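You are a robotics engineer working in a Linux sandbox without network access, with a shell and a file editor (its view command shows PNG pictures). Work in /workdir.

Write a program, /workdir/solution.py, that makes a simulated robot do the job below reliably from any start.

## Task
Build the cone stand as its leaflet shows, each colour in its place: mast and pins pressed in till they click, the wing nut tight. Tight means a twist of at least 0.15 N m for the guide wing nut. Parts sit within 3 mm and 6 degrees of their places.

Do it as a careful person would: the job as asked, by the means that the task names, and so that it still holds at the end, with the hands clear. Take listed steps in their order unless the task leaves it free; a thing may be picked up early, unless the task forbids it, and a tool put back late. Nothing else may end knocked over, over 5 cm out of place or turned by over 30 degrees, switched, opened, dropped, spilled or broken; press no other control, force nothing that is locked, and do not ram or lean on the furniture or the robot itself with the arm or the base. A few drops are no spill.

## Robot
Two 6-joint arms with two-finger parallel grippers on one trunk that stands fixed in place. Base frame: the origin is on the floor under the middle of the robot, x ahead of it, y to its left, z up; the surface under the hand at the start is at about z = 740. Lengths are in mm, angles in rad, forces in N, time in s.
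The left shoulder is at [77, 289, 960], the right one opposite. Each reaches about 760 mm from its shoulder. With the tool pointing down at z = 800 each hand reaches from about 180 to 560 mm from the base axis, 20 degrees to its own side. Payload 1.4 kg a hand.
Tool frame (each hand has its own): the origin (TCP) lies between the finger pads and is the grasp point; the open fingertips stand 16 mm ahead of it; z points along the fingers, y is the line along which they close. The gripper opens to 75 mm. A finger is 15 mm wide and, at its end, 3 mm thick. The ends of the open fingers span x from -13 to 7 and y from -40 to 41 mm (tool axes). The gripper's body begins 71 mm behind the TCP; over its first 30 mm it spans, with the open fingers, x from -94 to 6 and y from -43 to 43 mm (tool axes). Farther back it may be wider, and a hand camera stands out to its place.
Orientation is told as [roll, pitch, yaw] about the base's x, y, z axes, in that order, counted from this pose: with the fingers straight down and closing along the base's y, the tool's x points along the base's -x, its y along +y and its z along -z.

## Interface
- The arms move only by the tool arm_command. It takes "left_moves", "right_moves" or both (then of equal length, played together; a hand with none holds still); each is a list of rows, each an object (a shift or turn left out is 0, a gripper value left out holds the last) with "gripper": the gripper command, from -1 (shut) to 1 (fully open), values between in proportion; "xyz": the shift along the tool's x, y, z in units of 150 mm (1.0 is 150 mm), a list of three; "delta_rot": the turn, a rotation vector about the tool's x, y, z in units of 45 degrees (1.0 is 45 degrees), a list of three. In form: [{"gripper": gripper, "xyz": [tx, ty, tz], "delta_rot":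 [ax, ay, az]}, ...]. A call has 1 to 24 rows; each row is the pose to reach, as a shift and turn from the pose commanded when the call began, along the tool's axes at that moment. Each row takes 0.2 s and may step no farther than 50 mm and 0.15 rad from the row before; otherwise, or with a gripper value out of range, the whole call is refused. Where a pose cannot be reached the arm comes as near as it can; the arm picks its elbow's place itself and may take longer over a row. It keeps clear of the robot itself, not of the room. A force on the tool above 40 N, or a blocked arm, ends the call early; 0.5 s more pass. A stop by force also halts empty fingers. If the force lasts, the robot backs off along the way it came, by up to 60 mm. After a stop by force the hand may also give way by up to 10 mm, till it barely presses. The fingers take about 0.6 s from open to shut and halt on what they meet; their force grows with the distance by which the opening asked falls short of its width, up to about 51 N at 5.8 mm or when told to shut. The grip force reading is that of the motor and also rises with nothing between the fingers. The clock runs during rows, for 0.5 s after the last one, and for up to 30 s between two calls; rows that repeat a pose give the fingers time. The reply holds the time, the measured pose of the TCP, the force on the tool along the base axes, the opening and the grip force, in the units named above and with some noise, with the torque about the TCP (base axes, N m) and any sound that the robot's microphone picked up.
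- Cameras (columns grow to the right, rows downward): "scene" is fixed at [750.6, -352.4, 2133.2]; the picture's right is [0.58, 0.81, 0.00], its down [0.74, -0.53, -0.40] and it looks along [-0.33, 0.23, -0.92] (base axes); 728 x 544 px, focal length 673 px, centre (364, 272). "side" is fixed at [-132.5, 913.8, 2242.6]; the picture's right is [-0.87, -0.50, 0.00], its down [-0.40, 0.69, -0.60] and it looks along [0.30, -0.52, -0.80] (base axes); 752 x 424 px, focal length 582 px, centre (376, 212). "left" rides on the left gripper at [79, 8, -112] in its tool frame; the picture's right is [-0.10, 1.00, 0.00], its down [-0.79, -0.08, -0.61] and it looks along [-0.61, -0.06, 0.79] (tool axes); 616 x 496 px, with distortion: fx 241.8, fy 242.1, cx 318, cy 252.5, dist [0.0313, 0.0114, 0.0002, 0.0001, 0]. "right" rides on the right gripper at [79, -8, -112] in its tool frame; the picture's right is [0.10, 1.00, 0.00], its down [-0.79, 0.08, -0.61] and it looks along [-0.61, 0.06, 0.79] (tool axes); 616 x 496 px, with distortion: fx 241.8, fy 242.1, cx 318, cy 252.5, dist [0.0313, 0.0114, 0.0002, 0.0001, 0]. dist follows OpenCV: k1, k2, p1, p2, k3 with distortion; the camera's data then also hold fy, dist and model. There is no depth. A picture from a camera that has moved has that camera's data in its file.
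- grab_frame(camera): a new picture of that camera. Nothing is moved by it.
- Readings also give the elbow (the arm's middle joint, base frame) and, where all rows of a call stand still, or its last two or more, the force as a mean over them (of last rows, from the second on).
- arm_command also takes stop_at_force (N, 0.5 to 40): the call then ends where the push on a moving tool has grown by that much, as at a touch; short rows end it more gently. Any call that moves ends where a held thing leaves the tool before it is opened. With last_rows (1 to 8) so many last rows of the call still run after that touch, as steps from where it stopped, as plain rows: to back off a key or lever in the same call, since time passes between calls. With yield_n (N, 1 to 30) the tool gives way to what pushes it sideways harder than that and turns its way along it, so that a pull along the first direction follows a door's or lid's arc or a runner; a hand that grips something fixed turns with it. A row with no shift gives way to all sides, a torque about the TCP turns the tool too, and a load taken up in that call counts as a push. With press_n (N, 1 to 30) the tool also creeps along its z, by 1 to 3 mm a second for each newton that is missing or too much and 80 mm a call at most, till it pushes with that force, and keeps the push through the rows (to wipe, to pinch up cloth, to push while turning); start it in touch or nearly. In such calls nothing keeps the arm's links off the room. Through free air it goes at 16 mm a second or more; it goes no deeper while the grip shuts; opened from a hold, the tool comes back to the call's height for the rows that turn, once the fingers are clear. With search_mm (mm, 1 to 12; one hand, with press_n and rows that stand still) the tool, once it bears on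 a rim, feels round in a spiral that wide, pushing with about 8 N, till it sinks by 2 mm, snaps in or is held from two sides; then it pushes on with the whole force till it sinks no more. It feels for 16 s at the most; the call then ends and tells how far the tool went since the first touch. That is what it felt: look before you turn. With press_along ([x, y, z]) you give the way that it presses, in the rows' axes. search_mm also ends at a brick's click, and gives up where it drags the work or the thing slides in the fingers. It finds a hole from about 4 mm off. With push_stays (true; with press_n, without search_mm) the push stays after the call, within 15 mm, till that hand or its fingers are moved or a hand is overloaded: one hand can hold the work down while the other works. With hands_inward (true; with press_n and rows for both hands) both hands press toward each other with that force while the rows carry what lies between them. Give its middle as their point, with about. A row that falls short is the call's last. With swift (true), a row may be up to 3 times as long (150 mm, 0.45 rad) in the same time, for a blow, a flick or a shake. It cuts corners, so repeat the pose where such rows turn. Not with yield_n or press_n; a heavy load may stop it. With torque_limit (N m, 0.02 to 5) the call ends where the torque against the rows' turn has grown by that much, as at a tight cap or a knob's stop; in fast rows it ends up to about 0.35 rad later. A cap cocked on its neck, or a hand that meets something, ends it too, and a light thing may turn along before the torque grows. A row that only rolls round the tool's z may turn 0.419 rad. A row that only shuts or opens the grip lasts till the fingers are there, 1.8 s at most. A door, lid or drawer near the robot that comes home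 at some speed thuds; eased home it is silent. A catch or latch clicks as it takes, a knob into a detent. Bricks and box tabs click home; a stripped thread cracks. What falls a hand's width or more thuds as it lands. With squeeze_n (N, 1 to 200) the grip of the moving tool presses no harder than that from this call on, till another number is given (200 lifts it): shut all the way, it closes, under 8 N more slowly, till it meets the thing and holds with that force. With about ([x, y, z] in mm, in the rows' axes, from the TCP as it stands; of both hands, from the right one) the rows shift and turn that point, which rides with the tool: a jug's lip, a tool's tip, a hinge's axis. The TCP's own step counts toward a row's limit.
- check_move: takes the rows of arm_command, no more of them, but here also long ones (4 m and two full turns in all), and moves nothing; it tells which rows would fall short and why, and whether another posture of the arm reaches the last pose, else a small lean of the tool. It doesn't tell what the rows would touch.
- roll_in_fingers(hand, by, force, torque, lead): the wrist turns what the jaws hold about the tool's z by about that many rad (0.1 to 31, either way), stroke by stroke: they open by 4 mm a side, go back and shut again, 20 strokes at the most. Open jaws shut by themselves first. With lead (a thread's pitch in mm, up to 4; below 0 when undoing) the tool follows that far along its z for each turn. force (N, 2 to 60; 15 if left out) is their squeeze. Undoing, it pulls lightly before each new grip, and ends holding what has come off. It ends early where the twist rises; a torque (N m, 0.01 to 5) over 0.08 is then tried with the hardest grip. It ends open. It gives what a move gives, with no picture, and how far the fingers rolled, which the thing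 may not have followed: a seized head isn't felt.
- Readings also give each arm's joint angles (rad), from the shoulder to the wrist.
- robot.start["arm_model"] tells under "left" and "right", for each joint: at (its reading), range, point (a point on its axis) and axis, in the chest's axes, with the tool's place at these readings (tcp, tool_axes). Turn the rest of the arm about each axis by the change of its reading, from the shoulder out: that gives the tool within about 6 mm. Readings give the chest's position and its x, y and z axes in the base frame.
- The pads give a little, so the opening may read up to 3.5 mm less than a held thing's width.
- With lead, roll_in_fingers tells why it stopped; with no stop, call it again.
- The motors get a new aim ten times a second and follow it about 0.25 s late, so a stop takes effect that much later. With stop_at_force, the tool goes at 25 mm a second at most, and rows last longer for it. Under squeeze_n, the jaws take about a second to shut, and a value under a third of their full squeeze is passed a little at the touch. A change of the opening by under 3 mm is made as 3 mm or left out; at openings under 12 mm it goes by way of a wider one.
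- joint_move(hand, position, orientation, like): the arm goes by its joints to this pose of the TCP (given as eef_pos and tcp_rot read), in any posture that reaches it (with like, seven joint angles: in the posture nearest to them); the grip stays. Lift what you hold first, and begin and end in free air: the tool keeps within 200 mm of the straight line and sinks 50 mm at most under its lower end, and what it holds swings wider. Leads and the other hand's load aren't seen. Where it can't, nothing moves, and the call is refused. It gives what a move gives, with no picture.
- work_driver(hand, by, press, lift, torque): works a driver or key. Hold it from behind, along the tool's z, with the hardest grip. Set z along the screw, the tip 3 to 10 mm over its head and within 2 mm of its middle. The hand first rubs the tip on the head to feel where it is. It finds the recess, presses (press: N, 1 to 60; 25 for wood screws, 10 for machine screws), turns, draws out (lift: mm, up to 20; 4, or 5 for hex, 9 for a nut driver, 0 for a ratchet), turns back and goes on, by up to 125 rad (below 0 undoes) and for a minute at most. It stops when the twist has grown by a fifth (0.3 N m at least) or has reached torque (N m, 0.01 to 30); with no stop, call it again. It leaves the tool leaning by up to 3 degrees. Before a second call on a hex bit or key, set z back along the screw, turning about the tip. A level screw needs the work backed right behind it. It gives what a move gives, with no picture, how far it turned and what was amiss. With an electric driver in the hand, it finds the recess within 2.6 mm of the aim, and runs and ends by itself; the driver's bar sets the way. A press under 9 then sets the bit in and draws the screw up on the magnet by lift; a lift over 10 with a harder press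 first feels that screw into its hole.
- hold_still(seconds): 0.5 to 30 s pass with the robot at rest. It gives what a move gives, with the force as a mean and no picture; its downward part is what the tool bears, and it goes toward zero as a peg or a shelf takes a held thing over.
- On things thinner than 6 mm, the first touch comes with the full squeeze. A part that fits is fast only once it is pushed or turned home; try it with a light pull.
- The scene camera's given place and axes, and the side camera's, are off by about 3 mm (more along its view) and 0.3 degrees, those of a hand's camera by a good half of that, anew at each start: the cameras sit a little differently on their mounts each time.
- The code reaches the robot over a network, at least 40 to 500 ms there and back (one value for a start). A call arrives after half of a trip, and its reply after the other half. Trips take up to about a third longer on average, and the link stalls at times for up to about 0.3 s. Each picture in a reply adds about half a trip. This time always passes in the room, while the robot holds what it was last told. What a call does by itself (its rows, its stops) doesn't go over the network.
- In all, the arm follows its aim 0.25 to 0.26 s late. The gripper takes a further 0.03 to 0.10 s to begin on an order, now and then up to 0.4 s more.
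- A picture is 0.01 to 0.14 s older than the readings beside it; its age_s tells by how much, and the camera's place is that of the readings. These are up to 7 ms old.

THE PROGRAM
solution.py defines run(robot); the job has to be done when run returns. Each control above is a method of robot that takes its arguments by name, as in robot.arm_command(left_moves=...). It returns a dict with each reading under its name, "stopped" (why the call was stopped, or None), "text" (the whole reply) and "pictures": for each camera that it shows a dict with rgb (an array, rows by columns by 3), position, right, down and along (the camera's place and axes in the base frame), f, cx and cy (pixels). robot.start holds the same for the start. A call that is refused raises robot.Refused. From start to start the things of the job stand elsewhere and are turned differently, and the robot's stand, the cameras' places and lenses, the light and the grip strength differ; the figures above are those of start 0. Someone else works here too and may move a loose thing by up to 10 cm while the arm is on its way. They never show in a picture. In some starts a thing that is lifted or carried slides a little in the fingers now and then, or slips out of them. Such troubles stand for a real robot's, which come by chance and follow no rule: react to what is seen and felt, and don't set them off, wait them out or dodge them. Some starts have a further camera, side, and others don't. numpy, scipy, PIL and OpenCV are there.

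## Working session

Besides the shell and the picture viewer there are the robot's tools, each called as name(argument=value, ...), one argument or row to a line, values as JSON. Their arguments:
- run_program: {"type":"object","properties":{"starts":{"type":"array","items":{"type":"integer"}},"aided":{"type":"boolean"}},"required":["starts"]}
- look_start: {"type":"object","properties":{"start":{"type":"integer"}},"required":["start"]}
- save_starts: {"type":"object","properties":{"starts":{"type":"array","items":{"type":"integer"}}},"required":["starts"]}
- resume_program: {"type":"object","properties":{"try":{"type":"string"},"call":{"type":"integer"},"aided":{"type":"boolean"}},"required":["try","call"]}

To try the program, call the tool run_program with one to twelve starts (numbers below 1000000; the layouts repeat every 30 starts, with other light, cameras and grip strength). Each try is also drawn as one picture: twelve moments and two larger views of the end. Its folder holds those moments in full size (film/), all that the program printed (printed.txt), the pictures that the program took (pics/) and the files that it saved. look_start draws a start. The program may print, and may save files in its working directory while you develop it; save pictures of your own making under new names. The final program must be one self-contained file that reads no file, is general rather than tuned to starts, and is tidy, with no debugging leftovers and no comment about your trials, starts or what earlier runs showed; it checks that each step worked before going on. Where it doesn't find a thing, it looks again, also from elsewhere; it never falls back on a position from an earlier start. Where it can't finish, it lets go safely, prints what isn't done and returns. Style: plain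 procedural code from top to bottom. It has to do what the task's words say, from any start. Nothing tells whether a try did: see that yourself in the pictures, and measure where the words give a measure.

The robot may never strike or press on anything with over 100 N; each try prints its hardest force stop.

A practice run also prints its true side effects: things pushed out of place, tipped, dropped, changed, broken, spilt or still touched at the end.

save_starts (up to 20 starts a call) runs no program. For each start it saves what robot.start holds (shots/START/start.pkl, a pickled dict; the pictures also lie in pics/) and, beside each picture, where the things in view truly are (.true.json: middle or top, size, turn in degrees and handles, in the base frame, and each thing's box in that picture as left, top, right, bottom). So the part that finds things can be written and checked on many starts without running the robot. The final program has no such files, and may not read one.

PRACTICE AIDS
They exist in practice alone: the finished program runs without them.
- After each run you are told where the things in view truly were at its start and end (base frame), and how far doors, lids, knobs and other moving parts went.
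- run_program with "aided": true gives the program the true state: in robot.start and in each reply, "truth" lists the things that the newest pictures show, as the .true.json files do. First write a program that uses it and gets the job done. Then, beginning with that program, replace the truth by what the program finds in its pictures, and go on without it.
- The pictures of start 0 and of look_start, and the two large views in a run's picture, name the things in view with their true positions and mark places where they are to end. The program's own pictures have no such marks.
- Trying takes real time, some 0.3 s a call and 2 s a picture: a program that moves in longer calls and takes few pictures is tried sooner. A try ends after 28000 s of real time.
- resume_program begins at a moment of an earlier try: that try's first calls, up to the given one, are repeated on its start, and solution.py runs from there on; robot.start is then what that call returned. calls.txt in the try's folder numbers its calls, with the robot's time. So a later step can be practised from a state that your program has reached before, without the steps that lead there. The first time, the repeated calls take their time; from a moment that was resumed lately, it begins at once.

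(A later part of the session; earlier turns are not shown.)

```bash
cd /workdir && grep -v "   off" runs/034_start22/log.txt | cut -c1-170 | sed -n '/STEP mast/,$p' | head -120
```

```text
[18] STEP mast
[19]   fit scene 
[20]     r 8  t 91.9 [395.2, -168.9, 803.0] F [-2.6, -1.1, 1.0] M [0.07, 0.01, 0.07] w 75.0 0.1
[21]   fit right hold:0.14/91 pin:0.51/104
[22]     r 14  t 96.1 [319.6, -398.6, 1150.1] F [2.1, 0.5, 3.0] M [0.01, -0.09, 0.05] w 75.0 0.0
[23]     l 16  t 100.0 [391.7, 80.4, 802.7] F [-0.3, 0.8, 1.1] M [0.01, 0.06, -0.02] w 75.0 0.1
[24]   fit left mast:0.13/55
[24] ENDS 0.30@19 0.47@-19
[25]     l 2  t 102.2 [389.5, 101.1, 802.7] F [3.1, -2.2, -0.9] M [0.06, 0.02, 0.03] w 75.0 0.0
[26]   fit left dish:0.01/9
[27]     l 16  t 106.9 [317.8, 395.4, 1147.8] F [3.1, -1.6, 2.5] M [-0.1, 0.0, 0.04] w 75.0 0.0
[28]     r 13  t 110.3 [383.5, -208.6, 803.7] F [-0.3, -0.2, 2.3] M [-0.07, 0.02, 0.04] w 75.0 0.1
[29]   fit right 
[29] ENDS 0.35@0 0.15@-2
[29] PLAN mast left 42 1.5 [350.1 -86.  764. ] [-180.    -0.    86.3]
[30]     r 13  t 114.9 [314.5, -393.9, 1145.8] F [0.4, 1.8, -2.1] M [0.02, -0.06, 0.03] w 75.0 0.0
[31]     l 12  t 118.0 [463.6, 161.3, 1028.8] F [-3.7, 2.7, -2.1] M [0.02, -0.02, 0.0] w 28.2 0.1
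[32]     l 12  t 121.0 [341.8, -96.6, 804.9] F [-5.9, 9.0, -0.1] M [-0.04, -0.04, 0.01] w 28.2 0.1
[33]   fit left mast:0.88/106
[33] moved [-0.7  0.1 -0. ] [-0.  0.  0.] [0.4  0.72 0.73 0.17 0.14 0.22]
[34]     l 4  t 123.0 [346.6, -90.9, 778.4] F [3.0, -6.1, -0.3] M [0.07, -0.03, 0.06] w 28.2 0.1
[35]   fit left mast:0.87/108 pad:0.30/32
[35] moved [-1.4  0.4 -0. ] [-0.   0.   0.1] [0.37 0.63 0.6  0.17 0.13 0.21]
[36]     l 2  t 124.7 [345.0, -95.4, 772.2] F [0.8, -0.8, 0.7] M [0.07, 0.01, -0.01] w 28.2 0.0
[37]     l 2  t 125.7 [343.3, -97.2, 770.6] F [0.8, -1.2, 1.5] M [0.03, 0.01, -0.03] w 28.2 0.0
[38]     l 2  t 126.8 [343.1, -93.8, 766.3] F [-0.3, -0.5, 1.9] M [0.09, -0.02, -0.02] w 28.2 0.1
[39]     l 2  t 127.9 [343.5, -93.4, 767.9] F [-0.3, -0.7, -1.0] M [0.01, -0.03, -0.01] w 28.2 0.0
[39] off [ 0.8 -1.   0.9] [ 0.2  0.1 -0. ]
[40]     l 1 {'squeeze_n': 200} t 129.0 [343.8, -93.8, 768.2] F [-3.2, 5.2, 0.0] M [-0.01, -0.05, 0.0] w 9.2 54.1
[41]     l 10  t 131.4 [344.0, -94.7, 802.0] F [-0.3, -0.5, -0.6] M [-0.03, 0.01, -0.01] w 0.0 38.8 stopped in row 7 (left hand): the held thing left the tool; the comman
[41] TROUBLE the mast has left the fingers
[41] CHECKPOINT trouble cpu 48 wall 233
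[42]   fit scene 
[42] HUNT mast
[43]     l 14  t 135.7 [449.5, 80.9, 1006.0] F [0.6, -0.4, 1.3] M [-0.05, -0.01, -0.05] w 0.0 38.4
[44]     l 14  t 139.1 [372.4, 479.9, 1104.0] F [3.2, 1.0, 2.5] M [0.01, 0.09, -0.03] w 0.0 38.6
[45]     l 13  t 142.4 [105.0, 570.0, 1145.4] F [1.5, 0.9, 2.7] M [-0.05, 0.06, -0.05] w 0.0 39.2
[46]     r 11  t 145.3 [111.3, -574.0, 1148.7] F [1.4, -0.9, -0.5] M [-0.07, 0.0, 0.08] w 75.0 0.1
[47]   fit scene 
[48]     r 20  t 154.4 [371.7, -137.9, 882.0] F [-0.1, -1.1, 2.1] M [-0.02, -0.04, 0.09] w 75.0 0.1
[49]   fit right boar:0.46/96
[49]   fit right mast:0.88/111
[50]     r 7  t 159.7 [319.6, -22.8, 858.8] F [-2.5, -4.4, -0.2] M [0.11, 0.01, 0.03] w 75.0 0.0
[51]   fit right base:0.80/231 boar:0.85/63 rack:0.79/314 guid:0.78/260 hold:0.90/36 dish:0.82/12 pin:0.71/7 pad:0.78/35 pad:0.83/66 pad:0.81/74 wash:0.85/15
[51]   home mast 1.14 gain 0.36 [ 1.14 -0.41 -0.11 -0.46 -0.2   1.59]
[51]   fit right mast:0.87/181
[52]     r 19  t 165.3 [323.2, -393.2, 1149.6] F [2.1, -0.3, 3.6] M [0.04, 0.04, 0.0] w 75.0 0.1
[53]     l 20  t 171.4 [306.3, 187.3, 1149.9] F [1.0, 1.1, 0.6] M [-0.01, 0.07, 0.0] w 0.0 38.8
[54]     l 19  t 175.9 [376.5, 106.4, 800.4] F [0.0, -0.2, 2.3] M [0.01, 0.05, -0.01] w 0.0 39.4
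[55]   fit left mast:0.91/21 whit:0.11/10
[56]     l 17  t 180.4 [315.3, 392.6, 1143.5] F [1.1, -1.0, -2.3] M [0.02, -0.11, 0.04] w 0.0 38.0
[57]     r 13  t 183.8 [386.7, -211.6, 803.4] F [-1.0, -0.6, 1.1] M [-0.05, -0.04, 0.02] w 75.0 0.1
[58]   fit right mast:0.84/66
[58] ENDS 0.34@0 0.15@0
[58] PLAN mast left 42 2.0 [349.2 -86.9 764.2] [177.7  -0.2  86.7]
[59]     r 13  t 188.2 [319.4, -395.3, 1148.7] F [1.9, 1.2, -0.7] M [0.02, -0.07, 0.06] w 75.0 0.1
[60]     l 12  t 191.3 [460.6, 160.5, 1027.6] F [-4.0, 2.0, -3.1] M [-0.02, 0.0, -0.01] w 28.0 0.1
[61]     l 12  t 194.4 [339.4, -91.1, 806.4] F [-4.0, 6.4, 1.3] M [-0.03, 0.06, 0.05] w 28.0 0.0
[62]   fit left mast:0.88/109
[62] moved [-0.4 -0.1 -0.1] [-0. -0.  0.] [0.38 1.22 0.8  0.41 0.13 0.86]
[63]     l 4  t 196.4 [340.8, -95.5, 783.6] F [0.0, 1.0, 1.2] M [0.03, 0.05, -0.03] w 28.0 0.0
[64]   fit left mast:0.88/105 pad:0.34/16
[64] moved [-0.5  0.5 -0.1] [-0.  0.  0.] [0.37 1.14 0.73 0.38 0.13 0.85]
[65]     l 3  t 198.2 [340.5, -93.9, 771.4] F [-1.4, 1.5, 0.9] M [0.05, 0.01, -0.05] w 28.0 0.0
[66]     l 2  t 199.2 [340.6, -91.2, 766.3] F [-3.3, 4.4, 0.8] M [0.06, -0.02, 0.05] w 28.0 0.1
[67]     l 2  t 200.3 [342.9, -94.5, 767.9] F [2.6, -3.3, -1.0] M [0.06, 0.03, 0.01] w 28.0 0.1
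[67] off [-0.7  0.5  0.6] [-0.   0.  -0.1]
[68]     l 1 {'squeeze_n': 200} t 201.3 [342.8, -94.7, 767.9] F [3.7, -6.3, -0.5] M [0.02, -0.01, 0.02] w 9.2 54.4
[69]     l 10  t 204.0 [344.1, -94.0, 811.2] F [-0.2, -0.1, -3.2] M [-0.06, -0.08, 0.01] w 9.2 54.2
[70]   fit left mast:0.88/68
[70] in hand [ 0.9  0.1 -1.5] [ 0.  -0.4  0.1] [1.53 0.59 0.85 0.23 0.51 0.69]
[71]     l 15  t 208.5 [521.7, -111.1, 981.2] F [5.3, -6.5, 0.8] M [0.11, 0.08, -0.08] w 9.2 54.5
[72]     l 16  t 212.4 [622.4, -43.6, 944.3] F [-1.8, 1.9, 0.8] M [0.04, 0.05, 0.04] w 9.2 53.5
[73]   fit left mast:0.84/66
[73] in hand [ 0.9  0.2 -1.6] [ 0.1 -0.2 -0. ] [1.49 0.51 0.86 0.2  0.5  0.7 ]
[73] rel [-1.56 -2.59 48.4 ] [1.72 1.09 1.55 0.27 0.53 0.73]
[74]     l 3  t 214.0 [621.2, -41.3, 938.8] F [1.1, -0.6, 1.3] M [0.01, 0.06, 0.02] w 9.2 54.0
[75]   fit left mast:0.87/66
[75] in hand [ 0.8  0.2 -1.7] [ 0.1 -0.2 -0.1] [1.47 0.5  0.88 0.2  0.49 0.7 ]
[75] rel [-1.08 -0.67 43.03] [1.7  1.08 1.56 0.26 0.53 0.73]
[76]     l 2  t 215.4 [621.7, -39.7, 934.0] F [0.1, -0.1, 1.8] M [0.03, 0.07, 0.07] w 9.2 53.7
[77]     l 2  t 216.6 [620.8, -40.4, 932.7] F [0.8, 0.1, -1.1] M [0.11, 0.05, 0.0] w 9.2 53.9
[78]     l 2  t 217.7 [619.7, -43.1, 932.7] F [-0.5, 1.1, -0.4] M [-0.02, -0.02, 0.02] w 9.2 54.6
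[78] CHECKPOINT above mast cpu 61 wall 344
[79]     l 3  t 219.0 [619.8, -43.2, 932.9] F [-2.4, 3.0, 0.5] M [0.05, 0.07, 0.04] w 9.2 53.7
[80]     l 10  t 221.6 [615.4, -43.1, 909.4] F [-0.2, 1.2, 4.4] M [-0.16, -0.16, 0.04] w 9.2 54.2
[81]     l 8  t 223.9 [616.2, -43.1, 913.2] F [0.4, -0.6, -0.9] M [0.02, 0.05, 0.06] w 9.2 53.9
[81]    sink [-13.11   2.69  15.82]
[82]     l 5  t 225.6 [612.7, -41.8, 912.4] F [5.7, -1.4, 0.9] M [0.02, 0.17, -0.01] w 9.2 53.4
[83]     l 8  t 227.8 [614.1, -41.1, 908.1] F [2.7, -0.4, 5.4] M [-0.12, -0.01, 0.01] w 9.2 53.8
[84]     l 10  t 230.5 [615.0, -40.4, 912.6] F [1.9, 0.0, -0.7] M [0.11, 0.14, 0.13] w 9.2 53.8
[84]    sink [-5.62 -2.24 15.25]
[85]     l 15  t 234.2 [614.8, -39.1, 904.1] F [2.7, -1.4, 10.2] M [-0.08, -0.04, 0.09] w 9.2 53.7
[86]     l 7  t 236.2 [614.0, -39.7, 899.5] F [1.8, -0.6, 14.0] M [-0.1, -0.19, 0.12] w 9.2 54.4
[87]     l 7  t 238.3 [613.7, -40.0, 892.2] F [3.4, -1.7, 18.3] M [-0.07, -0.01, 0.19] w 9.2 53.6
[88]     l 7  t 240.9 [616.9, -39.4, 897.9] F [-6.2, 3.1, 6.2] M [0.17, 0.17, 0.19] w 9.5 54.1 stops so far: 1 stopped in row 7 (left hand): the arm was blocked; the comm
[89]     l 3  t 242.2 [617.8, -40.1, 898.8] F [-3.4, 2.5, 1.6] M [0.08, -0.19, 0.05] w 9.2 53.5 stops so far: 1
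[90]     l 1  t 243.3 [615.2, -39.0, 886.9] F [-2.3, 2.0, 1.3] M [-0.04, -0.05, -0.04] w 18.2 0.0 stops so far: 1
[91]     l 7  t 245.4 [572.7, -38.4, 872.8] F [3.7, -3.4, -2.0] M [0.08, 0.03, -0.07] w 18.2 0.1 stops so far: 1
[91] TROUBLE the mast does not click
[91] CHECKPOINT trouble cpu 61 wall 396
[92]   fit scene mast:0.86/94
[93]     l 13  t 249.3 [569.7, 227.6, 1086.3] F [-1.1, 0.5, -1.8] M [0.0, -0.12, 0.03] w 18.2 0.0 stops so far: 1
[94]     l 12  t 252.4 [317.0, 391.2, 1152.2] F [1.5, -0.3, 2.3] M [0.01, -0.09, 0.08] w 18.2 0.3 stops so far: 1
[95]     r 19  t 256.9 [561.8, -46.0, 892.8] F [-3.8, -3.0, 0.2] M [-0.01, 0.04, 0.06] w 75.0 0.1 stops so far: 1
[96]   fit right mast:0.87/112
[97]     r 7  t 259.6 [617.8, -35.4, 1069.3] F [-1.0, -0.3, -2.6] M [0.04, -0.07, -0.09] w 75.0 0.1 stops so far: 1
[98]   fit right mast:0.77/96
[98] ENDS 0.15@-65 0.17@-63
[99]     r 4  t 261.8 [587.5, -51.0, 1139.8] F [-2.5, -0.8, -3.7] M [0.04, -0.06, -0.06] w 75.0 0.1 stops so far: 1
[100]   fit right mast:0.30/57
[101]     r 8  t 264.6 [585.2, -82.9, 952.2] F [4.2, 1.8, 2.7] M [-0.03, 0.09, -0.07] w 75.0 0.1 stops so far: 1
[102]   fit right mast:0.62/179
[102] ENDS 0.22@62 0.23@43
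[103]     r 6  t 267.3 [595.7, -67.2, 955.3] F [6.0, 2.2, 0.7] M [-0.08, 0.05, -0.03] w 75.0 0.0 stops so far: 1
[104]   fit right mast:0.63/123
[105]     r 10  t 270.4 [538.2, -79.5, 1208.2] F [-0.8, -2.0, -3.7] M [0.0, -0.06, 0.06] w 75.0 0.2 stops so far: 1
[106]   fit right mast:0.18/107
[106] ENDS 0.24@48 0.20@-41
[106] PLAN mast right 31 1.5 [ 626.9  -35.5 1023.4] [-76.9  88.5 -74.2]
```

```bash
cd /workdir && cat src/e_survey.py
```

```text
# ---------------------------------------------------------------- finding everything

FAN = np.arange(-12, 13, 3) * DEG
ENOUGH = {'table': -1, 'leaflet': -1, 'rack': 0.25, 'nut': 0.35, 'dish': 0.6, 'white': 0.55, 'base': 0.65}
LOOSE = ('holder',) * 3 + ('dish',) * 3 + CONE_COLOURS + ('collar',)


def middle_of(thing):
    return apply(pose(thing), thing.model.middle[None])[0]


def level_axes(thing):
    """The base's axes at the thing's middle, counted in the thing's frame."""
    return inverse(pose(thing)) @ shift(*middle_of(thing))


def find(thing, pictures, centre, radius, **options):
    """Searches for the thing and, if it is seen well enough, takes its pose into the filter."""
    thing.local = None
    guesses = search(thing, pictures, np.array(centre, float), radius, **options)
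    guesses = [guess for guess in guesses if guess[0] > max(ENOUGH.get(thing.kind, 0.5), guesses[0][0] - 0.1)]

    def quality(guess):
        put_seen(thing, *guess[1:], pictures[-1].camera)
        return fit(pictures[-1:], [thing], trial=True).get(thing, (0.5, 0))[0]

    rated = [(guess, quality(guess)) for guess in guesses]
    rated = [(guess[0] + 0.5 * fits, guess) for guess, fits in rated if fits > 0.4 or thing.model.deck]
    thing.local, thing.misses = None, 0
    if rated:
        put_seen(thing, *max(rated, key=lambda entry: entry[0])[1][1:], pictures[-1].camera)
        fit(pictures[-1:], [thing])
    return bool(rated)


def find_missing(pictures):
    """Searches the pictures for everything whose place is not known."""
    middle = pose(world.base)[:3, 3]
    for thing in world.things:
        if thing.local is None and thing.kind in ('board', 'rack'):
            find(thing, pictures, middle + ((-60, -290, 0) if thing.kind == 'board' else (-160, 0, 0)), 100, yaws=FAN)
            if thing.local is not None and thing.kind == 'board':
                stock_board(thing)
        elif thing.local is None and thing.kind in LOOSE + ('mast', 'guide'):
            find(thing, pictures, middle + (60, -20, 0), (330, 480), rests=thing.model.rests[:1])


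def put_on_perch(thing):
    """Takes the thing to be on the peg, or in the seat, where it was left."""
    put(thing, thing.perch.local, doubt((1.2, 1.2, 0.5), 0.7), thing.perch.parent)
    attach(thing, None)


def stock_board(board):
    """Pins, pads and washer have their places on the board."""
    for kind, x, spread, z in (('pin', 135, 68, 22), ('pad', -30, 72, 17), ('washer', -110, 0, 17)):
        for y in {-spread, 0, spread}:
            thing = add_thing(kind)
            thing.perch = Record(parent=board, local=shift(x, y, z))
            put_on_perch(thing)


def first_look():
    """Finds what a picture from above shows."""
    world.base = add_thing('base')
    for _ in range(4):
        pictures = photograph('scene')
        if find(world.base, pictures, (500, 0), (170, 230), yaws=FAN):
            break
    else:
        raise Trouble('the base is not to be seen')
    middle = pose(world.base)[:3, 3]
    table = add_thing('table')
    find(table, pictures, middle + (165, -215, 0), 48, yaws=[0.0])
    add_thing('neighbours', np.eye(4), parent=table)
    find(add_thing('leaflet'), pictures, middle + (250, 0, 0), (70, 90), yaws=FAN)
    for kind in ('board', 'rack', 'mast', 'guide', 'nut') + LOOSE:
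        add_thing(kind)
    find_missing(pictures)


def relocate(fixture):
    """Moves the base, board or rack, with what stands on it, to where a picture from above shows it clearly better."""
    scene, now = photograph('scene'), pose(fixture)
    guesses = search(fixture, scene, middle_of(fixture), 110, yaws=np.arctan2(now[Y, X], now[X, X]) + 2 * FAN)
    fixture.misses = 0
    log('RELOCATE', fixture.kind, guesses[0][0], match(scene, fixture.model, now[None]))
    if guesses[0][0] > match(scene, fixture.model, now[None])[0] + 0.1:
        put_seen(fixture, *guesses[0][1:], scene[0].camera)
        fit(scene, [fixture])
        for thing in known():
            if thing.perch and thing.perch.parent is fixture:
                put_on_perch(thing)


def review(pictures):
    """Fits the pictures, and counts how often in a row a thing has not shown where it should. Returns what was seen."""
    verdicts = fit(pictures)
    for thing, (quality, amount) in verdicts.items():
        if amount < 15 or thing.kind == 'finger' or thing.parent is not None:
            continue
        thing.misses = thing.misses + 1 if quality < 0.4 else 0
        if quality < 0.55:
            loosen(thing, doubt((1, 1, 0), (0, 0, 50 / thing.model.radius)), level_axes(thing))
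        if thing.model.deck and thing.misses > 1:
            relocate(thing)
    return {thing for thing, (quality, amount) in verdicts.items() if quality > 0.45 and amount > 8}


def look_from_near(point, distance, unlike=(), steep=1.0):
    """Like look_at, with the nearer hand or else with the other one."""
    for hand in sorted(SIDE, key=lambda hand: -SIDE[hand] * point[Y]):
        make_way(world.arms[hand])
        picture = look_at(world.arms[hand], point, distance, unlike, steep)
        if picture:
            return picture
    return None


def look_closely(thing, unlike=()):
    """Fits the thing's pose to a close picture from aslant. Returns that picture if the thing shows well in it."""
    picture = look_from_near(middle_of(thing), max(135, 2 * thing.model.radius), unlike, steep=0.8)
    if not picture:
        return None
    fit([picture], [other for other in known() if other is not thing])
    home_in(thing, [picture], doubt(1.2, min(8, 200 / thing.model.radius)), shift(*thing.model.middle))
    quality, amount = fit([picture], [thing]).get(thing, (0, 0))
    return picture if quality > 0.5 and amount > 35 else None


def examine(thing, point, radius):
    """Searches for a small thing from close above. A second picture, from the side, confirms it and tells how it leans."""
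    thing.local = None
    above = look_from_near(point, max(150, 2 * thing.model.radius + 15, 2.2 * radius))
    if above:
        review([above])
    if above and find(thing, [above], point, radius, seeds=10):
        loosen(thing, doubt(0.5, min(5, 120 / thing.model.radius)), shift(*thing.model.middle))
        if look_closely(thing, [above.direction]):
            return True
    thing.local = None
    return False


def hunt(thing, everywhere):
    """Finds a lost thing: on its perch, at the likeliest spots in a picture from above, or else by going over the table."""
    log('HUNT', thing.kind)
    if thing.local is not None:
        thing.last_seen = middle_of(thing)
    thing.misses = 0
    if thing.perch:
        put_on_perch(thing)
        picture = look_closely(thing)
        if picture and look_closely(thing, [picture.direction]):
            return True
    thing.local = None
    for arm in world.arms.values():
        fold(arm, PARKED[0])
    scene = photograph('scene')
    review(scene)
    middle = pose(world.base)[:3, 3]
    centre, radius = (middle + (0, -260, 0), (330, 260)) if thing.last_seen is None else (thing.last_seen, 160)
    spots = []
    for _, T, _ in search(thing, scene, centre, radius, rests=thing.model.rests[:2], seeds=25):
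        spot = apply(T, thing.model.middle[None])[0]
        if len(spots) < 3 and all(np.linalg.norm(spot - other) > 60 for other in spots):
            spots.append(spot)
    sweep = np.array([(x, y, TABLE) for x in range(240, 700, 150) for y in range(-525, 530, 150)])
    sweep = sweep[on_table(sweep)]
    sweep = sweep[np.argsort(np.linalg.norm(sweep - centre, axis=1))][:None if everywhere else 1]
    found = any(examine(thing, *where) for where in [(spot, 35) for spot in spots] + [(spot, 90) for spot in sweep])
    thing.perch = None if found else thing.perch
    return found


def match_ends(mast, pictures):
    """The mast's sides tell neither where it ends nor which way it points, so its ends are matched. Returns the change."""
    changes = np.vstack([way @ shift(z=np.arange(-70, 71)) for way in (UPRIGHT, shift(z=MAST_LENGTH) @ UPSIDE_DOWN)])
    for picture in pictures:
        mark_taken(picture, ())
    scores = match(pictures, MODELS['mast ends'], pose(mast) @ changes)
    log('ENDS', *['%.2f@%d' % (s.max(), s.argmax() - 70) for s in scores.reshape(2, -1)])
    attach(mast, None, changes[scores.argmax()])
    loosen(mast, doubt((0, 0, 1), 0))
    return changes[scores.argmax()]


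def check_mast(mast):
    """Looks at both ends of the mast from close by, till they are where they are thought to be."""
    for _ in range(3):
        pictures = []
        for end in apply(pose(mast), np.outer((-8, MAST_LENGTH + 8), (0, 0, 1))):
            picture = look_from_near(end, 160)
            if picture:
                review([picture])
                pictures.append(picture)
        if not pictures or abs(match_ends(mast, pictures)[Z, 3]) < 5:
            return


def take_stock(kind):
    """Finds again whatever is no longer where it was. Returns the parts of this kind that are at hand."""
    review(photograph('scene'))
    for thing in world.things:
        if thing.misses > 1 and not thing.built and not thing.caught:
            hunt(thing, everywhere=False)
    parts = [thing for thing in world.things if thing.kind == kind and not thing.built]
    if all(part.local is None for part in parts) and not any(hunt(part, everywhere=True) for part in parts[:1]):
        raise Trouble(f'no {kind} is to be seen')
    if kind == 'mast':
        check_mast(parts[0])
    return [part for part in parts if part.caught] or [part for part in parts if part.local is not None]


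def survey():
    """Folds the arms away, finds the things from above and lets each hand's camera learn its arm's errors."""
    for arm in world.arms.values():
        start = true_joints(arm, arm.q)
        folded = np.r_[start[0], PARKED[1:]]
        play(arm, np.vstack([between(arm, start, folded, 36, 0.11), between(arm, folded, PARKED, 36, 0.11)]))
    first_look()
    middle = pose(world.base)[:3, 3]
    for hand, arm in world.arms.items():
        make_way(arm)
        directions = []
        for offset, distance in (((-20, 130, 0), 360), ((60, 240, 0), 280), ((-120, 100, 0), 260)):
            picture = look_at(arm, middle + np.array(offset) * (1, SIDE[hand], 1), distance, directions)
            if picture:
                directions.append(picture.direction)
                review([picture])
                find_missing([picture])
    for thing in world.things:
        if thing.local is None and thing.kind in LOOSE + ('mast', 'guide'):
            thing.misses = 2
```

```bash
cd /workdir && cat src/f_grasp.py
```

```text
# ---------------------------------------------------------------- ways to hold the parts

def grips(points, pitches, ahead, width, spare, yaws=(0,), best=20, cost=0.0):
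    """Grips on points of the part that lie so far ahead of the TCP. Rows of (tool pose, ahead, width, opening, cost)."""
    return [(tool_pose(point, yaw * DEG, pitch * DEG) @ shift(-0.1 * ahead, 0, -ahead), ahead, width, width + 2 * spare,
             cost + abs(pitch - best) / 100 + 0.03 * i)
            for i, point in enumerate(points) for yaw in yaws for pitch in pitches]


def spins(count):
    return turn(Z, np.arange(count) * 2 * np.pi / count)


def handling(holds, alike, squeeze, lift, entry, leeway=2.0, picks=None, press=0.0, slack=0.8, short=0.0, enough=5.0, pinch=0.0):
    """Alike are the turns that leave the part the same, picks those by which a grip may be turned to pick it up.
    Lift frees the part from its peg, entry is how far it slides into its place, and press the force that it may need there.
    The hand can bring it to so far short of its place; from enough over that it finds its way by itself.
    A soft part is held with the fingers open by pinch."""
    poses, aheads, widths, openings, costs = map(np.array, zip(*holds))
    return Record(poses=poses, aheads=aheads, widths=widths, openings=openings, costs=costs, alike=alike, squeeze=squeeze, lift=lift,
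                  entry=entry, leeway=leeway, picks=alike if picks is None else picks, press=press, slack=slack, short=short, enough=enough, pinch=pinch)


STEEP = range(-30, 66, 5)
FLIPPED = shift(z=14) @ UPSIDE_DOWN
SPOOL = handling(grips([(0, 0, 92)], range(-30, 96, 5), 2, 47, 12), spins(24), 20, 15, 70, slack=1.5, enough=21)
HANDLING = {
    'mast': handling(grips([(0, 0, z) for z in (85, 100, 115, 135, 150)], range(45, 96, 5), 7, 10, 9, best=60), spins(4), 200, 45, 35,
                     picks=np.vstack([spins(4) @ turn(Z, roll * DEG) for roll in (0, -8, 8, -16, 16)]), press=30),
    'collar': handling(grips([(0, 0, 9)], range(0, 101, 5), 10, 26, 8, best=45), spins(4), 12, 15, 45,
                       picks=np.vstack([way @ spins(4) @ turn(Z, off * DEG) for way in (UPRIGHT, FLIPPED) for off in (0, -14, 14)])),
    'pin': handling(grips([(0, 0, 42), (0, 0, 60)], range(-30, 91, 5), 3, 5.8, 10), spins(24), 200, 25, 12, press=30),
    'dish': handling(grips([(0, 0, 12.5)], STEEP, 11, 17.4, 9), spins(24), 30, 15, 78, enough=23),
    'pad': handling(grips([(0, 0, 3)], STEEP, 8, 55, 6), spins(24), 30, 15, 68, leeway=1.2, slack=1.5, short=7, enough=2, pinch=50.5),
    'holder': handling(grips([(0, 0, 38)], range(-30, 121, 5), 5, 36.6, 10), spins(24), 25, 15, 62, enough=18),
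    'gold': SPOOL, 'blue': SPOOL, 'white': SPOOL,
    'guide': handling(grips([(0, 0, 8)], STEEP, 9, 20, 8, yaws=(0, 180))
                      + grips([(-32, 0, 5), (-48, 0, 5)], STEEP, 10, 12, 8, yaws=(0, 180), cost=0.6), spins(1), 200, 25, 22, enough=6.5),
    'washer': handling([grip for pitch in STEEP for grip in grips([(0, 0, 2 + abs(pitch) / 35)], [pitch], 11, 18, 7)],
                       spins(24), 15, 15, 9, leeway=1.0, enough=6.5),
    'nut': handling([grip for spare, cost in ((6, 0), (3.5, 0.5))
                     for grip in grips([(0, 0, 12)], range(-90, 161, 10), 9, 34.7, spare, (90,), 30, cost)], spins(2), 30, 15, 8),
}
REACH_IN = 40.0
LET_GO = 8.0


def make_seat(kind, parent, local):
    """A place for a part, with the turns that will do there and the moves for which the hand needs room."""
    how = HANDLING[kind]
    return Record(kind=kind, parent=parent, local=local, turn=UPRIGHT, turns=dict.fromkeys(SIDE, how.alike),
                  moves=shift(z=np.array([how.entry / 2, how.entry + 13])))


def seat_pose(seat):
    return pose(seat.parent) @ seat.local


def floor_lift(thing, T, tools, openings):
    """How far the tool must be raised for the fingertips to stay on the floor on which the thing lies at T."""
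    underside = apply(T, thing.model.skin)[:, Z].min()
    lying = underside < floor_under(apply(T, thing.model.middle[None]), *known('rack'))[0] + 3
    tips = apply(tools, np.array([(-3, 0, 16), (6, 0, 16)]))[..., Z].min(-1) - abs(tools[..., Z, Y]) * (openings / 2 + 3.4)
    return lying * np.clip(underside + 0.8 - tips, 0, 10)


def holds_at(arm, thing, T, turns, moves, poses, openings, caution, press=0.0):
    """For each of these grips, the cost of holding the thing at T, turned in the best of these ways, and of moving it on."""
    if not len(turns):
        return Record(costs=np.full(len(poses), np.inf), turns=poses)
    kept = thing.local, thing.parent
    thing.local, thing.parent = T, None
    openings = np.tile(openings, len(turns))
    tools = (T @ turns[:, None] @ poses).reshape(-1, 4, 4)
    tools = shift(z=floor_lift(thing, T, tools, openings)) @ tools
    way = np.stack([tools @ shift(z=-back) for back in (0, REACH_IN / 2, REACH_IN)]
                   + [shift(*T[:3, 3]) @ move @ shift(*-T[:3, 3]) @ tools for move in moves])
    room, slopes = reach_room(arm, way).min(0), abs(tools[:, Z, Y])
    gaps = np.where((room > 0.01 + 0.03 * caution) & (slopes < 0.55), 40.0, -10.0)
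    for i, tried in enumerate(way):
        for opening in np.unique(openings):
            left = (gaps > 2 * caution - 2) & (openings == opening)
            if left.any():
                gaps[left] = np.minimum(gaps[left], hand_gaps(arm, tried[left], opening, (thing,) * (i > 2), False, 4 + 4 * caution))
    thing.local, thing.parent = kept
    joints = joints_at(arm, tools)
    bends = press / 1000 * np.linalg.norm(jacobian(arm.hand, joints)[:, Z] / STIFFNESS, axis=1)
    costs = (0.04 / (abs(room) + 0.03) + 1.5 / (np.maximum(gaps, 0) + 2) + 0.2 * abs(joints[:, 5]) + 2 * slopes
             + 6 * np.maximum(bends - 0.42, 0))
    costs = np.where(gaps > 2 * caution - 2, costs + world.variety * world.random.random(len(costs)), np.inf).reshape(len(turns), -1)
    return Record(costs=costs.min(0), turns=turns[costs.argmin(0)])


def lift_for(thing):
    return HANDLING[thing.kind].lift + thing.caught * HANDLING[thing.kind].entry


def pick_holds(thing, T, caution):
    how = HANDLING[thing.kind]
    return {hand: holds_at(arm, thing, T, how.picks, [shift(z=lift_for(thing))], how.poses, how.openings, caution)
            for hand, arm in world.arms.items()}


def seat_holds(thing, seat, caution):
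    how = HANDLING[thing.kind]
    return {hand: holds_at(arm, thing, seat_pose(seat), seat.turns[hand], seat.moves, how.poses, how.widths + LET_GO, caution, how.press)
            for hand, arm in world.arms.items()}


def present_hold(arm, T, turns, moves, caution):
    """The cost of bringing the load to T as it truly sits in the fingers, and the turn that suits best, or None."""
    holds = holds_at(arm, arm.load, T, turns, moves, inverse(arm.load.local)[None], [arm.width + LET_GO], caution)
    return Record(cost=holds.costs[0], turn=holds.turns[0]) if np.isfinite(holds.costs[0]) else None


def best_hold(thing, here, there, how=None):
    """The cheapest hand and grip that will do at both places, or None."""
    how = how or HANDLING[thing.kind]
    choices = [(here[hand].costs + there[hand].costs + how.costs, hand) for hand in SIDE]
    costs, hand = min(choices, key=lambda choice: choice[0].min())
    i = costs.argmin()
    if np.isfinite(costs[i]):
        return Record(cost=costs[i], thing=thing, arm=world.arms[hand], how=how, grip=i, pick=here[hand].turns[i])
    return None


def free_spots(thing):
    """Spots on the table where the thing could be put down, those with the most room for a hand first."""
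    reach = min(thing.model.radius, 45)
    x, y = np.meshgrid(np.arange(230, 620, 15), np.arange(-480, 481, 15))
    spots = np.c_[x.ravel(), y.ravel(), np.full(x.size, TABLE + 6)]
    around = spots + (1.5 * reach + 10) * round_about(8)[:, None]
    floors = floor_under(around)
    spots[:, Z] = floors[0] + 6
    spots = spots[on_table(around).all(0) & (np.ptp(floors, axis=0) == 0) & (floors[0] < TABLE + 10)]
    others = [other for other in known() if other.kind != 'table' and other is not thing]
    skins = np.vstack([apply(pose(other), other.model.skin) for other in others])
    low, high = (cKDTree(skins[skins[:, Z] > TABLE + z]).query(spots + (0, 0, 1.5 * z))[0] for z in (10, 60))
    handy = 2 * np.minimum(low - reach, 45) + 0.5 * np.minimum(high, 200) - 0.2 * abs(np.hypot(spots[:, X] - 60, abs(spots[:, Y]) - 300) - 320)
    chosen = []
    for spot in spots[np.argsort(-handy)]:
        if len(chosen) < 12 and all(np.linalg.norm(spot - other) > 70 for other in chosen):
            chosen.append(spot)
    return chosen


def resting_poses(thing, spot):
    """The ways to lay the thing on that spot. Each comes with the poses in which it may come to rest."""
    shape = thing.model
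    for rests in shape.layings:
        for yaw in np.arange(0, 360 // (shape.repeats or 360) if rests[0] is UPRIGHT else 360, 30) * DEG:
            poses = [laid_down(thing, shift(*spot) @ turn(Z, yaw) @ rest @ shift(*-shape.middle)) for rest in rests]
            skin = apply(poses[0], shape.skin)
            if ball_gaps(None, skin[None], 0.0, (thing, *known('table', 'board')), other=False)[0] > 12 and on_table(skin).all():
                yield poses


def plan_stop(thing, first_leg, seat, caution):
    """A place on the table from which the thing can be taken to its seat, in one leg or else in two.
    first_leg tells the hold by which it gets to a place. Returns that hold and the place, or None."""
    there = seat_holds(thing, seat, caution)
    if not any(np.isfinite(holds.costs).any() for holds in there.values()):
        return None
    stops, plans = [], []
    for count, spot in enumerate(free_spots(thing)):
        for poses in resting_poses(thing, spot):
            holds = [pick_holds(thing, T, caution) for T in poses]
            first, lasts = first_leg(poses[0], holds[0]), [best_hold(thing, here, there) for here in holds]
            last = sum(last.cost if last else 20 for last in lasts) / len(lasts)
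            stops.append(Record(pose=poses[0], holds=holds[0], first=first, last=last))
            if first and lasts[0]:
                plans.append((first.cost + last, first, poses[0]))
        if plans and count >= 2 and min(plan[0] for plan in plans) < 10:
            break
    if not plans:
        plans = [(stop.first.cost + onward.last, stop.first, stop.pose) for stop in stops if stop.first
                 for onward in stops if onward.last < 20 and best_hold(thing, stop.holds, onward.holds)]
    return min(plans, key=lambda plan: plan[0])[1:] if plans else None


def plan_pick(things, seat):
    """The hold that takes one of the things to the seat or, if none does that, to a place from which one does.
    Less room is put up with only where there is no other way."""
    for caution in (1, 0.5, 0):
        there = seat_holds(things[0], seat, caution)
        heres = [pick_holds(thing, pose(thing), caution) for thing in things]
        direct = [hold for hold in (best_hold(thing, here, there) for thing, here in zip(things, heres)) if hold]
        if direct:
            return min(direct, key=lambda hold: hold.cost)
        cheapest = [min(holds.costs.min() for holds in here.values()) for here in heres]
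        thing, here = things[np.argmin(cheapest)], heres[np.argmin(cheapest)]
        if caution < 1 and np.isfinite(min(cheapest)):
            plan = plan_stop(thing, lambda T, holds: best_hold(thing, here, holds), seat, caution)
            if plan:
                return plan[0]
    raise Trouble(f'no way to take the {seat.kind} to its place')
```

```bash
cd /workdir && grep -v "   off" runs/034_start25/log.txt | cut -c1-170 | grep -B32 -A45 "does not click" | grep -v "fit "; grep -h "blocked" runs/03[2-4]*/log.txt | cut -c1-220 | head -20
```

```text
[123]     r 13  t 262.0 [464.7, -253.9, 942.5] F [-4.2, -1.7, -1.2] M [-0.11, 0.06, 0.06] w 4.7 50.2
[124]     r 13  t 265.4 [399.3, 27.1, 827.3] F [-2.7, -2.3, 0.5] M [-0.06, -0.03, 0.02] w 4.7 50.2
[125] in hand [ 3.7 -0.3 -3.9] [ -1.5 -45.8   1.1] [2.04 0.76 1.79 0.64 1.66 1.43]
[125] rel [ 3.59 -1.36 27.82] [2.04 0.77 1.78 0.64 1.66 1.44]
[126]     r 3  t 267.4 [399.5, 25.7, 820.2] F [0.0, -0.3, 1.1] M [-0.05, -0.03, -0.04] w 4.7 49.7
[127] in hand [ 3.7 -0.3 -4.2] [ -1.7 -46.3   1.2] [1.79 0.75 1.66 0.63 1.45 1.44]
[127] rel [ 2.01  0.01 21.47] [1.79 0.76 1.64 0.62 1.45 1.45]
[128]     r 3  t 269.4 [397.3, 23.8, 814.8] F [0.2, 1.1, 0.7] M [-0.08, -0.01, -0.05] w 4.7 49.8
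[129]     r 2  t 270.6 [396.3, 25.9, 814.7] F [0.1, 0.2, 0.8] M [-0.09, 0.0, -0.04] w 4.7 49.3
[130]     r 2  t 271.7 [396.0, 27.4, 814.1] F [0.5, -0.2, 1.1] M [-0.09, 0.01, -0.01] w 4.7 50.0
[130] CHECKPOINT above pin cpu 65 wall 490
[131]     r 3  t 273.1 [394.0, 26.9, 809.4] F [-2.3, -0.7, 1.0] M [-0.05, 0.03, -0.03] w 4.7 49.9
[131]    sink [-2.38 -0.12 10.82]
[132]     r 3  t 274.4 [393.6, 28.9, 808.7] F [4.1, 0.4, 2.6] M [0.01, 0.08, 0.01] w 4.7 49.9
[133]     r 5  t 276.2 [393.2, 26.9, 806.3] F [3.1, -0.1, 5.4] M [0.26, 0.2, -0.03] w 4.7 49.4
[134]     r 5  t 277.9 [392.8, 27.4, 807.7] F [2.7, 0.9, 0.1] M [0.05, 0.04, -0.05] w 4.7 49.9
[134]    sink [-6.15  3.3   8.12]
[135]     r 3  t 279.3 [390.7, 32.0, 808.4] F [4.2, 1.6, -1.2] M [0.05, 0.07, 0.06] w 4.7 50.7
[136]     r 5  t 281.0 [390.5, 30.4, 806.0] F [2.7, 1.2, 6.1] M [0.21, 0.23, 0.0] w 4.7 50.2
[137]     r 6  t 282.9 [390.8, 31.1, 807.9] F [1.6, 1.0, -0.4] M [0.02, 0.02, 0.01] w 4.7 50.0
[137]    sink [-7.21  6.34  8.2 ]
[138]     r 8  t 285.3 [390.0, 20.3, 788.9] F [0.8, 0.9, 5.6] M [0.2, 0.19, -0.04] w 4.7 49.7
[139]     r 6  t 287.2 [390.0, 13.1, 772.4] F [2.6, 0.3, 12.6] M [0.0, 0.04, -0.01] w 4.7 50.1
[140]     r 5  t 289.0 [389.8, 12.7, 770.7] F [-0.6, 0.2, 19.4] M [0.15, 0.02, -0.03] w 4.7 49.5
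[141]     r 4  t 290.5 [388.2, 11.6, 768.7] F [2.9, 0.3, 23.9] M [0.09, 0.04, -0.05] w 4.7 49.9
[142]     r 4  t 292.1 [387.9, 11.2, 768.0] F [2.5, 1.2, 26.7] M [0.14, 0.08, -0.03] w 4.7 50.1
[143]     r 4  t 293.6 [385.9, 10.0, 763.0] F [1.3, 1.0, 29.4] M [0.3, 0.02, -0.08] w 4.7 50.1
[144]     r 14  t 297.2 [390.6, 14.4, 775.1] F [0.6, -1.2, 2.1] M [0.01, -0.08, 0.02] w 4.7 50.0
[145]     r 1  t 298.3 [389.3, 13.8, 775.5] F [0.6, 0.3, 1.3] M [0.04, 0.05, 0.03] w 13.7 0.0
[146]     r 7  t 300.4 [398.1, 0.9, 812.0] F [-0.5, -0.5, -2.5] M [0.03, -0.05, -0.05] w 13.7 0.0
[146] TROUBLE the pin does not click
[146] CHECKPOINT trouble cpu 65 wall 571
[147] PLAN pin right 10 0.7 [ 485.6 -220.1  806.8] [ 179.8   20.1 -180. ]
[148]     r 11  t 307.4 [429.5, -138.8, 893.9] F [1.8, 1.7, 0.6] M [0.06, 0.06, -0.04] w 25.7 0.0
[149]     r 10  t 310.1 [466.1, -216.6, 851.2] F [-0.2, 0.6, 0.6] M [0.01, 0.08, -0.08] w 25.7 0.1
[150] moved [-0.2  0.3  0.1] [ 0.  0. -0.] [0.36 0.22 0.32 0.2  0.22 1.62]
[151]     r 4  t 312.1 [472.7, -218.0, 821.6] F [-4.1, 0.3, 0.8] M [0.0, 0.04, -0.04] w 25.7 0.0
[152] moved [-0.6  0.5  0.3] [ 0.   0.  -0.1] [0.31 0.18 0.3  0.19 0.22 1.62]
[153]     r 3  t 314.0 [479.1, -213.9, 812.9] F [-4.0, -2.1, 1.0] M [0.01, 0.02, 0.04] w 25.7 0.1
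[153] off [-0.1 -0.2 -1.5] [ 0.  -0.   0.2]
[154]     r 1 {'squeeze_n': 200} t 315.2 [479.5, -213.9, 813.1] F [-2.7, -1.0, 2.7] M [-0.01, 0.12, 0.05] w 4.7 49.7
[155]     r 7  t 317.3 [478.9, -214.2, 836.0] F [-0.9, -0.9, -3.5] M [0.04, -0.03, 0.02] w 4.7 50.6
[156] in hand [0.6 0.  1.3] [ 0.   0.7 -0. ] [0.54 0.28 0.41 0.39 0.52 0.94]
[157]     r 14  t 321.4 [400.1, 27.9, 840.0] F [-3.6, -4.1, -0.7] M [-0.08, 0.07, -0.07] w 4.7 50.4
[158] in hand [ 0.7 -0.   1.5] [ 0.   0.7 -0. ] [0.54 0.23 0.41 0.3  0.52 0.95]
[158] rel [-1.87 -1.4  26.98] [0.51 0.25 0.39 0.3  0.51 0.96]
[159]     r 3  t 323.4 [402.6, 30.4, 835.9] F [0.3, 0.2, 0.6] M [-0.02, 0.01, -0.05] w 4.7 50.3
[160]     r 2  t 324.6 [402.3, 28.7, 833.6] F [0.4, 0.4, 1.0] M [-0.08, -0.02, 0.0] w 4.7 50.2
[161] in hand [ 0.5 -0.   1.5] [ 0.  1. -0.] [0.53 0.21 0.41 0.27 0.52 0.97]
[161] rel [-0.41  1.13 20.76] [0.51 0.23 0.38 0.27 0.51 0.98]
[162]     r 2  t 326.3 [401.9, 27.1, 829.2] F [-3.3, -1.0, 0.7] M [-0.02, -0.03, -0.02] w 4.7 49.9
[162] CHECKPOINT above pin cpu 70 wall 620
[163]     r 3  t 327.7 [402.6, 27.0, 823.1] F [0.0, 0.2, 1.4] M [-0.04, -0.08, 0.04] w 4.7 49.9
[163]    sink [-0.03 -0.13 10.66]
[164]     r 3  t 329.0 [402.4, 27.2, 821.5] F [0.1, -0.3, 3.2] M [-0.08, -0.01, 0.0] w 4.7 49.8
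[165]     r 5  t 330.8 [400.5, 27.3, 817.9] F [-0.1, -1.5, 5.8] M [0.03, -0.05, 0.04] w 4.7 49.8
[166]     r 6  t 332.7 [400.9, 28.2, 818.8] F [-1.2, -0.8, -0.2] M [-0.03, 0.03, 0.03] w 4.7 49.8
[166]    sink [-0.4  -0.55  5.4 ]
[167]     r 4  t 334.2 [401.6, 27.7, 817.5] F [-2.6, -2.1, 5.4] M [-0.05, 0.01, -0.02] w 4.7 49.8
[168]     r 5  t 336.0 [400.8, 27.2, 816.5] F [0.4, -1.4, 6.7] M [-0.01, 0.02, 0.01] w 4.7 49.5
[169]     r 6  t 337.9 [401.7, 28.2, 818.2] F [1.2, 1.1, 2.0] M [-0.01, 0.02, 0.0] w 4.7 49.6
[169]    sink [-0.03 -0.52  4.36]
[170]     r 8  t 340.3 [399.5, 27.2, 814.7] F [-0.7, -0.2, 10.5] M [0.02, -0.01, 0.0] w 4.7 50.7
[171]     r 4  t 341.8 [398.2, 27.1, 809.5] F [1.0, 0.5, 14.1] M [-0.03, 0.12, 0.01] w 4.7 49.5 heard: snap
[172]     r 9  t 344.4 [401.7, 28.0, 812.9] F [0.5, 1.5, 2.1] M [-0.04, 0.04, 0.0] w 4.7 49.6
[173]     r 1  t 345.5 [401.7, 28.0, 812.8] F [2.0, 1.0, 1.1] M [-0.04, 0.0, 0.01] w 13.7 0.1
[174]     r 7  t 347.6 [396.7, 14.1, 848.8] F [1.1, 0.4, -1.1] M [0.0, -0.07, -0.05] w 13.7 0.1
[175]   home pin 0.84 gain 0.10 [ 0.59  0.01 -0.24 -0.55  0.09 -0.26]
[175] CONFIRM pin 0.84/108 0.54 [ 0.3  0.  -0.6] [-0.7 -0.2 -0.3] [0.34 0.39 0.45 0.71 0.53 1.17]
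[88]     l 7  t 240.9 [616.9, -39.4, 897.9] F [-6.2, 3.1, 6.2] M [0.17, 0.17, 0.19] w 9.5 54.1 stops so far: 1 stopped in row 7 (left hand): the arm was blocked; the commanded pose is now the measured one
```

```bash
cd /workdir && grep -v "   off" runs/034_start25/log.txt | cut -c1-170 | sed -n '/^\[11[0-9]\]/p;/^\[12[0-5]\]/p'; ls runs/034_start25/ | grep "o01[12]"; cat dev/crop.py | head -30
```

```text
[110]     l 7  t 236.7 [369.9, 127.6, 809.8] F [3.0, -0.8, -1.6] M [-0.01, -0.05, -0.03] w 63.6 0.0
[111]   home pad 0.63 gain 0.10 [ 0.09 -0.7  -0.19  0.4   0.63  0.91]
[111]   fit left rack:0.47/200 pad:0.60/83
[111] CONFIRM pad 0.60/83 0.21 [-0.  -0.5 -2. ] [-2.  -3.3  1. ] [0.58 0.43 0.34 0.76 0.92 1.75]
[111] CHECKPOINT done pad cpu 60 wall 436
[111] STEP pin
[112]   fit scene pad:0.88/35
[112] PLAN pin right 10 0.6 [ 486.6 -355.4  806.9] [ 179.9   19.9 -179.9]
[113]     l 19  t 245.4 [309.5, 395.0, 1136.4] F [1.6, -0.5, 0.7] M [-0.01, 0.02, 0.01] w 63.6 0.1
[114]     r 13  t 248.8 [471.6, -355.9, 854.4] F [1.2, -1.0, 1.7] M [0.03, 0.07, 0.05] w 25.7 0.1
[115]   fit right pin:0.88/138
[115] moved [ 0.4 -0.3 -0.1] [0. 0. 0.] [0.4  0.27 0.38 0.29 0.29 0.71]
[116]     r 5  t 251.1 [475.4, -353.9, 825.8] F [0.8, 0.2, 2.5] M [0.03, 0.06, 0.04] w 25.7 0.1
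[117]   fit right pin:0.86/145
[117] moved [ 0.9 -0.6 -0.2] [ 0.1 -0.   0. ] [0.35 0.22 0.33 0.26 0.28 0.71]
[118]     r 3  t 253.1 [475.5, -354.3, 810.9] F [-3.7, 0.5, 0.4] M [0.06, 0.06, 0.0] w 25.7 0.2
[119]     r 2  t 254.2 [480.2, -353.0, 810.6] F [-4.2, 0.0, 0.8] M [0.04, 0.01, -0.04] w 25.7 0.0
[119] off [-0.9  0.6  0.9] [ 0.   0.  -0.1]
[120]     r 1 {'squeeze_n': 200} t 255.3 [480.7, -353.2, 810.8] F [-2.1, 0.0, -0.1] M [0.0, 0.03, -0.05] w 4.7 50.0
[121]     r 7  t 257.5 [481.4, -353.2, 835.7] F [2.1, -1.0, -2.2] M [0.01, -0.06, -0.03] w 4.7 50.5
[122]   swing -39 0.36 gain 0.14
[122]   home pin 0.45 gain 0.09 [-1.61 -0.32 -3.14 -0.82 -5.3   0.71]
[122]   fit right pin:0.54/34
[122] in hand [ 3.9 -0.2 -3.4] [ -1.3 -44.7   0.9] [2.49 0.77 1.95 0.68 2.07 1.43]
[123]     r 13  t 262.0 [464.7, -253.9, 942.5] F [-4.2, -1.7, -1.2] M [-0.11, 0.06, 0.06] w 4.7 50.2
[124]     r 13  t 265.4 [399.3, 27.1, 827.3] F [-2.7, -2.3, 0.5] M [-0.06, -0.03, 0.02] w 4.7 50.2
[125]   fit right pin:0.70/30
[125] in hand [ 3.7 -0.3 -3.9] [ -1.5 -45.8   1.1] [2.04 0.76 1.79 0.64 1.66 1.43]
[125] rel [ 3.59 -1.36 27.82] [2.04 0.77 1.78 0.64 1.66 1.44]
o0111_left.jpg
o0112_scene.jpg
o0115_right.jpg
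o0117_right.jpg
o0122_right.jpg
o0125_right.jpg
o0127_right.jpg
"""crop.py run out cols size scale n[:x,y,z] ... : raw pictures of these calls, cropped round a base-frame point (default: the TCP), upright"""
import sys,pickle,cv2,numpy as np
sys.path.insert(0,'/workdir/dev'); from mont import mont
run,out,cols,size,sc=sys.argv[1],sys.argv[2],int(sys.argv[3]),int(sys.argv[4]),float(sys.argv[5])
start,saved,tape=pickle.load(open(run+'/tape.pkl','rb')); first=saved[0] if saved else 0; ims=[]; P=None
for a in sys.argv[6:]:
    n,*p=a.split(':'); n=int(n)
    if p: P=np.array(p[0].split(','),float) if p[0] else None
    while tape[n-1-first][0]!='grab_frame': n+=1
    (name,d),=tape[n-1-first][2]['pictures'].items(); im=cv2.imdecode(d['rgb'],1)[...,::-1]
    if P is None: c=(d['cx'],d['cy']+5)
    else:
        v=np.array([d['right'],d['down'],d['along']])@(P-d['position']); c=(d['cx']+d['f']*v[0]/v[2],d['cy']+d['f']*v[1]/v[2])
    im=cv2.getRectSubPix(np.ascontiguousarray(im),(size,size),(float(c[0]),float(c[1])))
    if d['down'][2]>0: im=im[::-1,::-1]
    im=cv2.resize(im,None,fx=sc,fy=sc,interpolation=cv2.INTER_CUBIC); cv2.putText(im,f'{n} {name}',(3,14),0,0.5,(0,255,255),1); ims.append(im)
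cv2.imwrite(out,mont(ims,cols))
```

```bash
cd /workdir && python3 dev/crop.py runs/034_start25 /tmp/a.jpg 4 240 1.5 115 117 122 125 127 147 150 156
```

```text
(no output)
```

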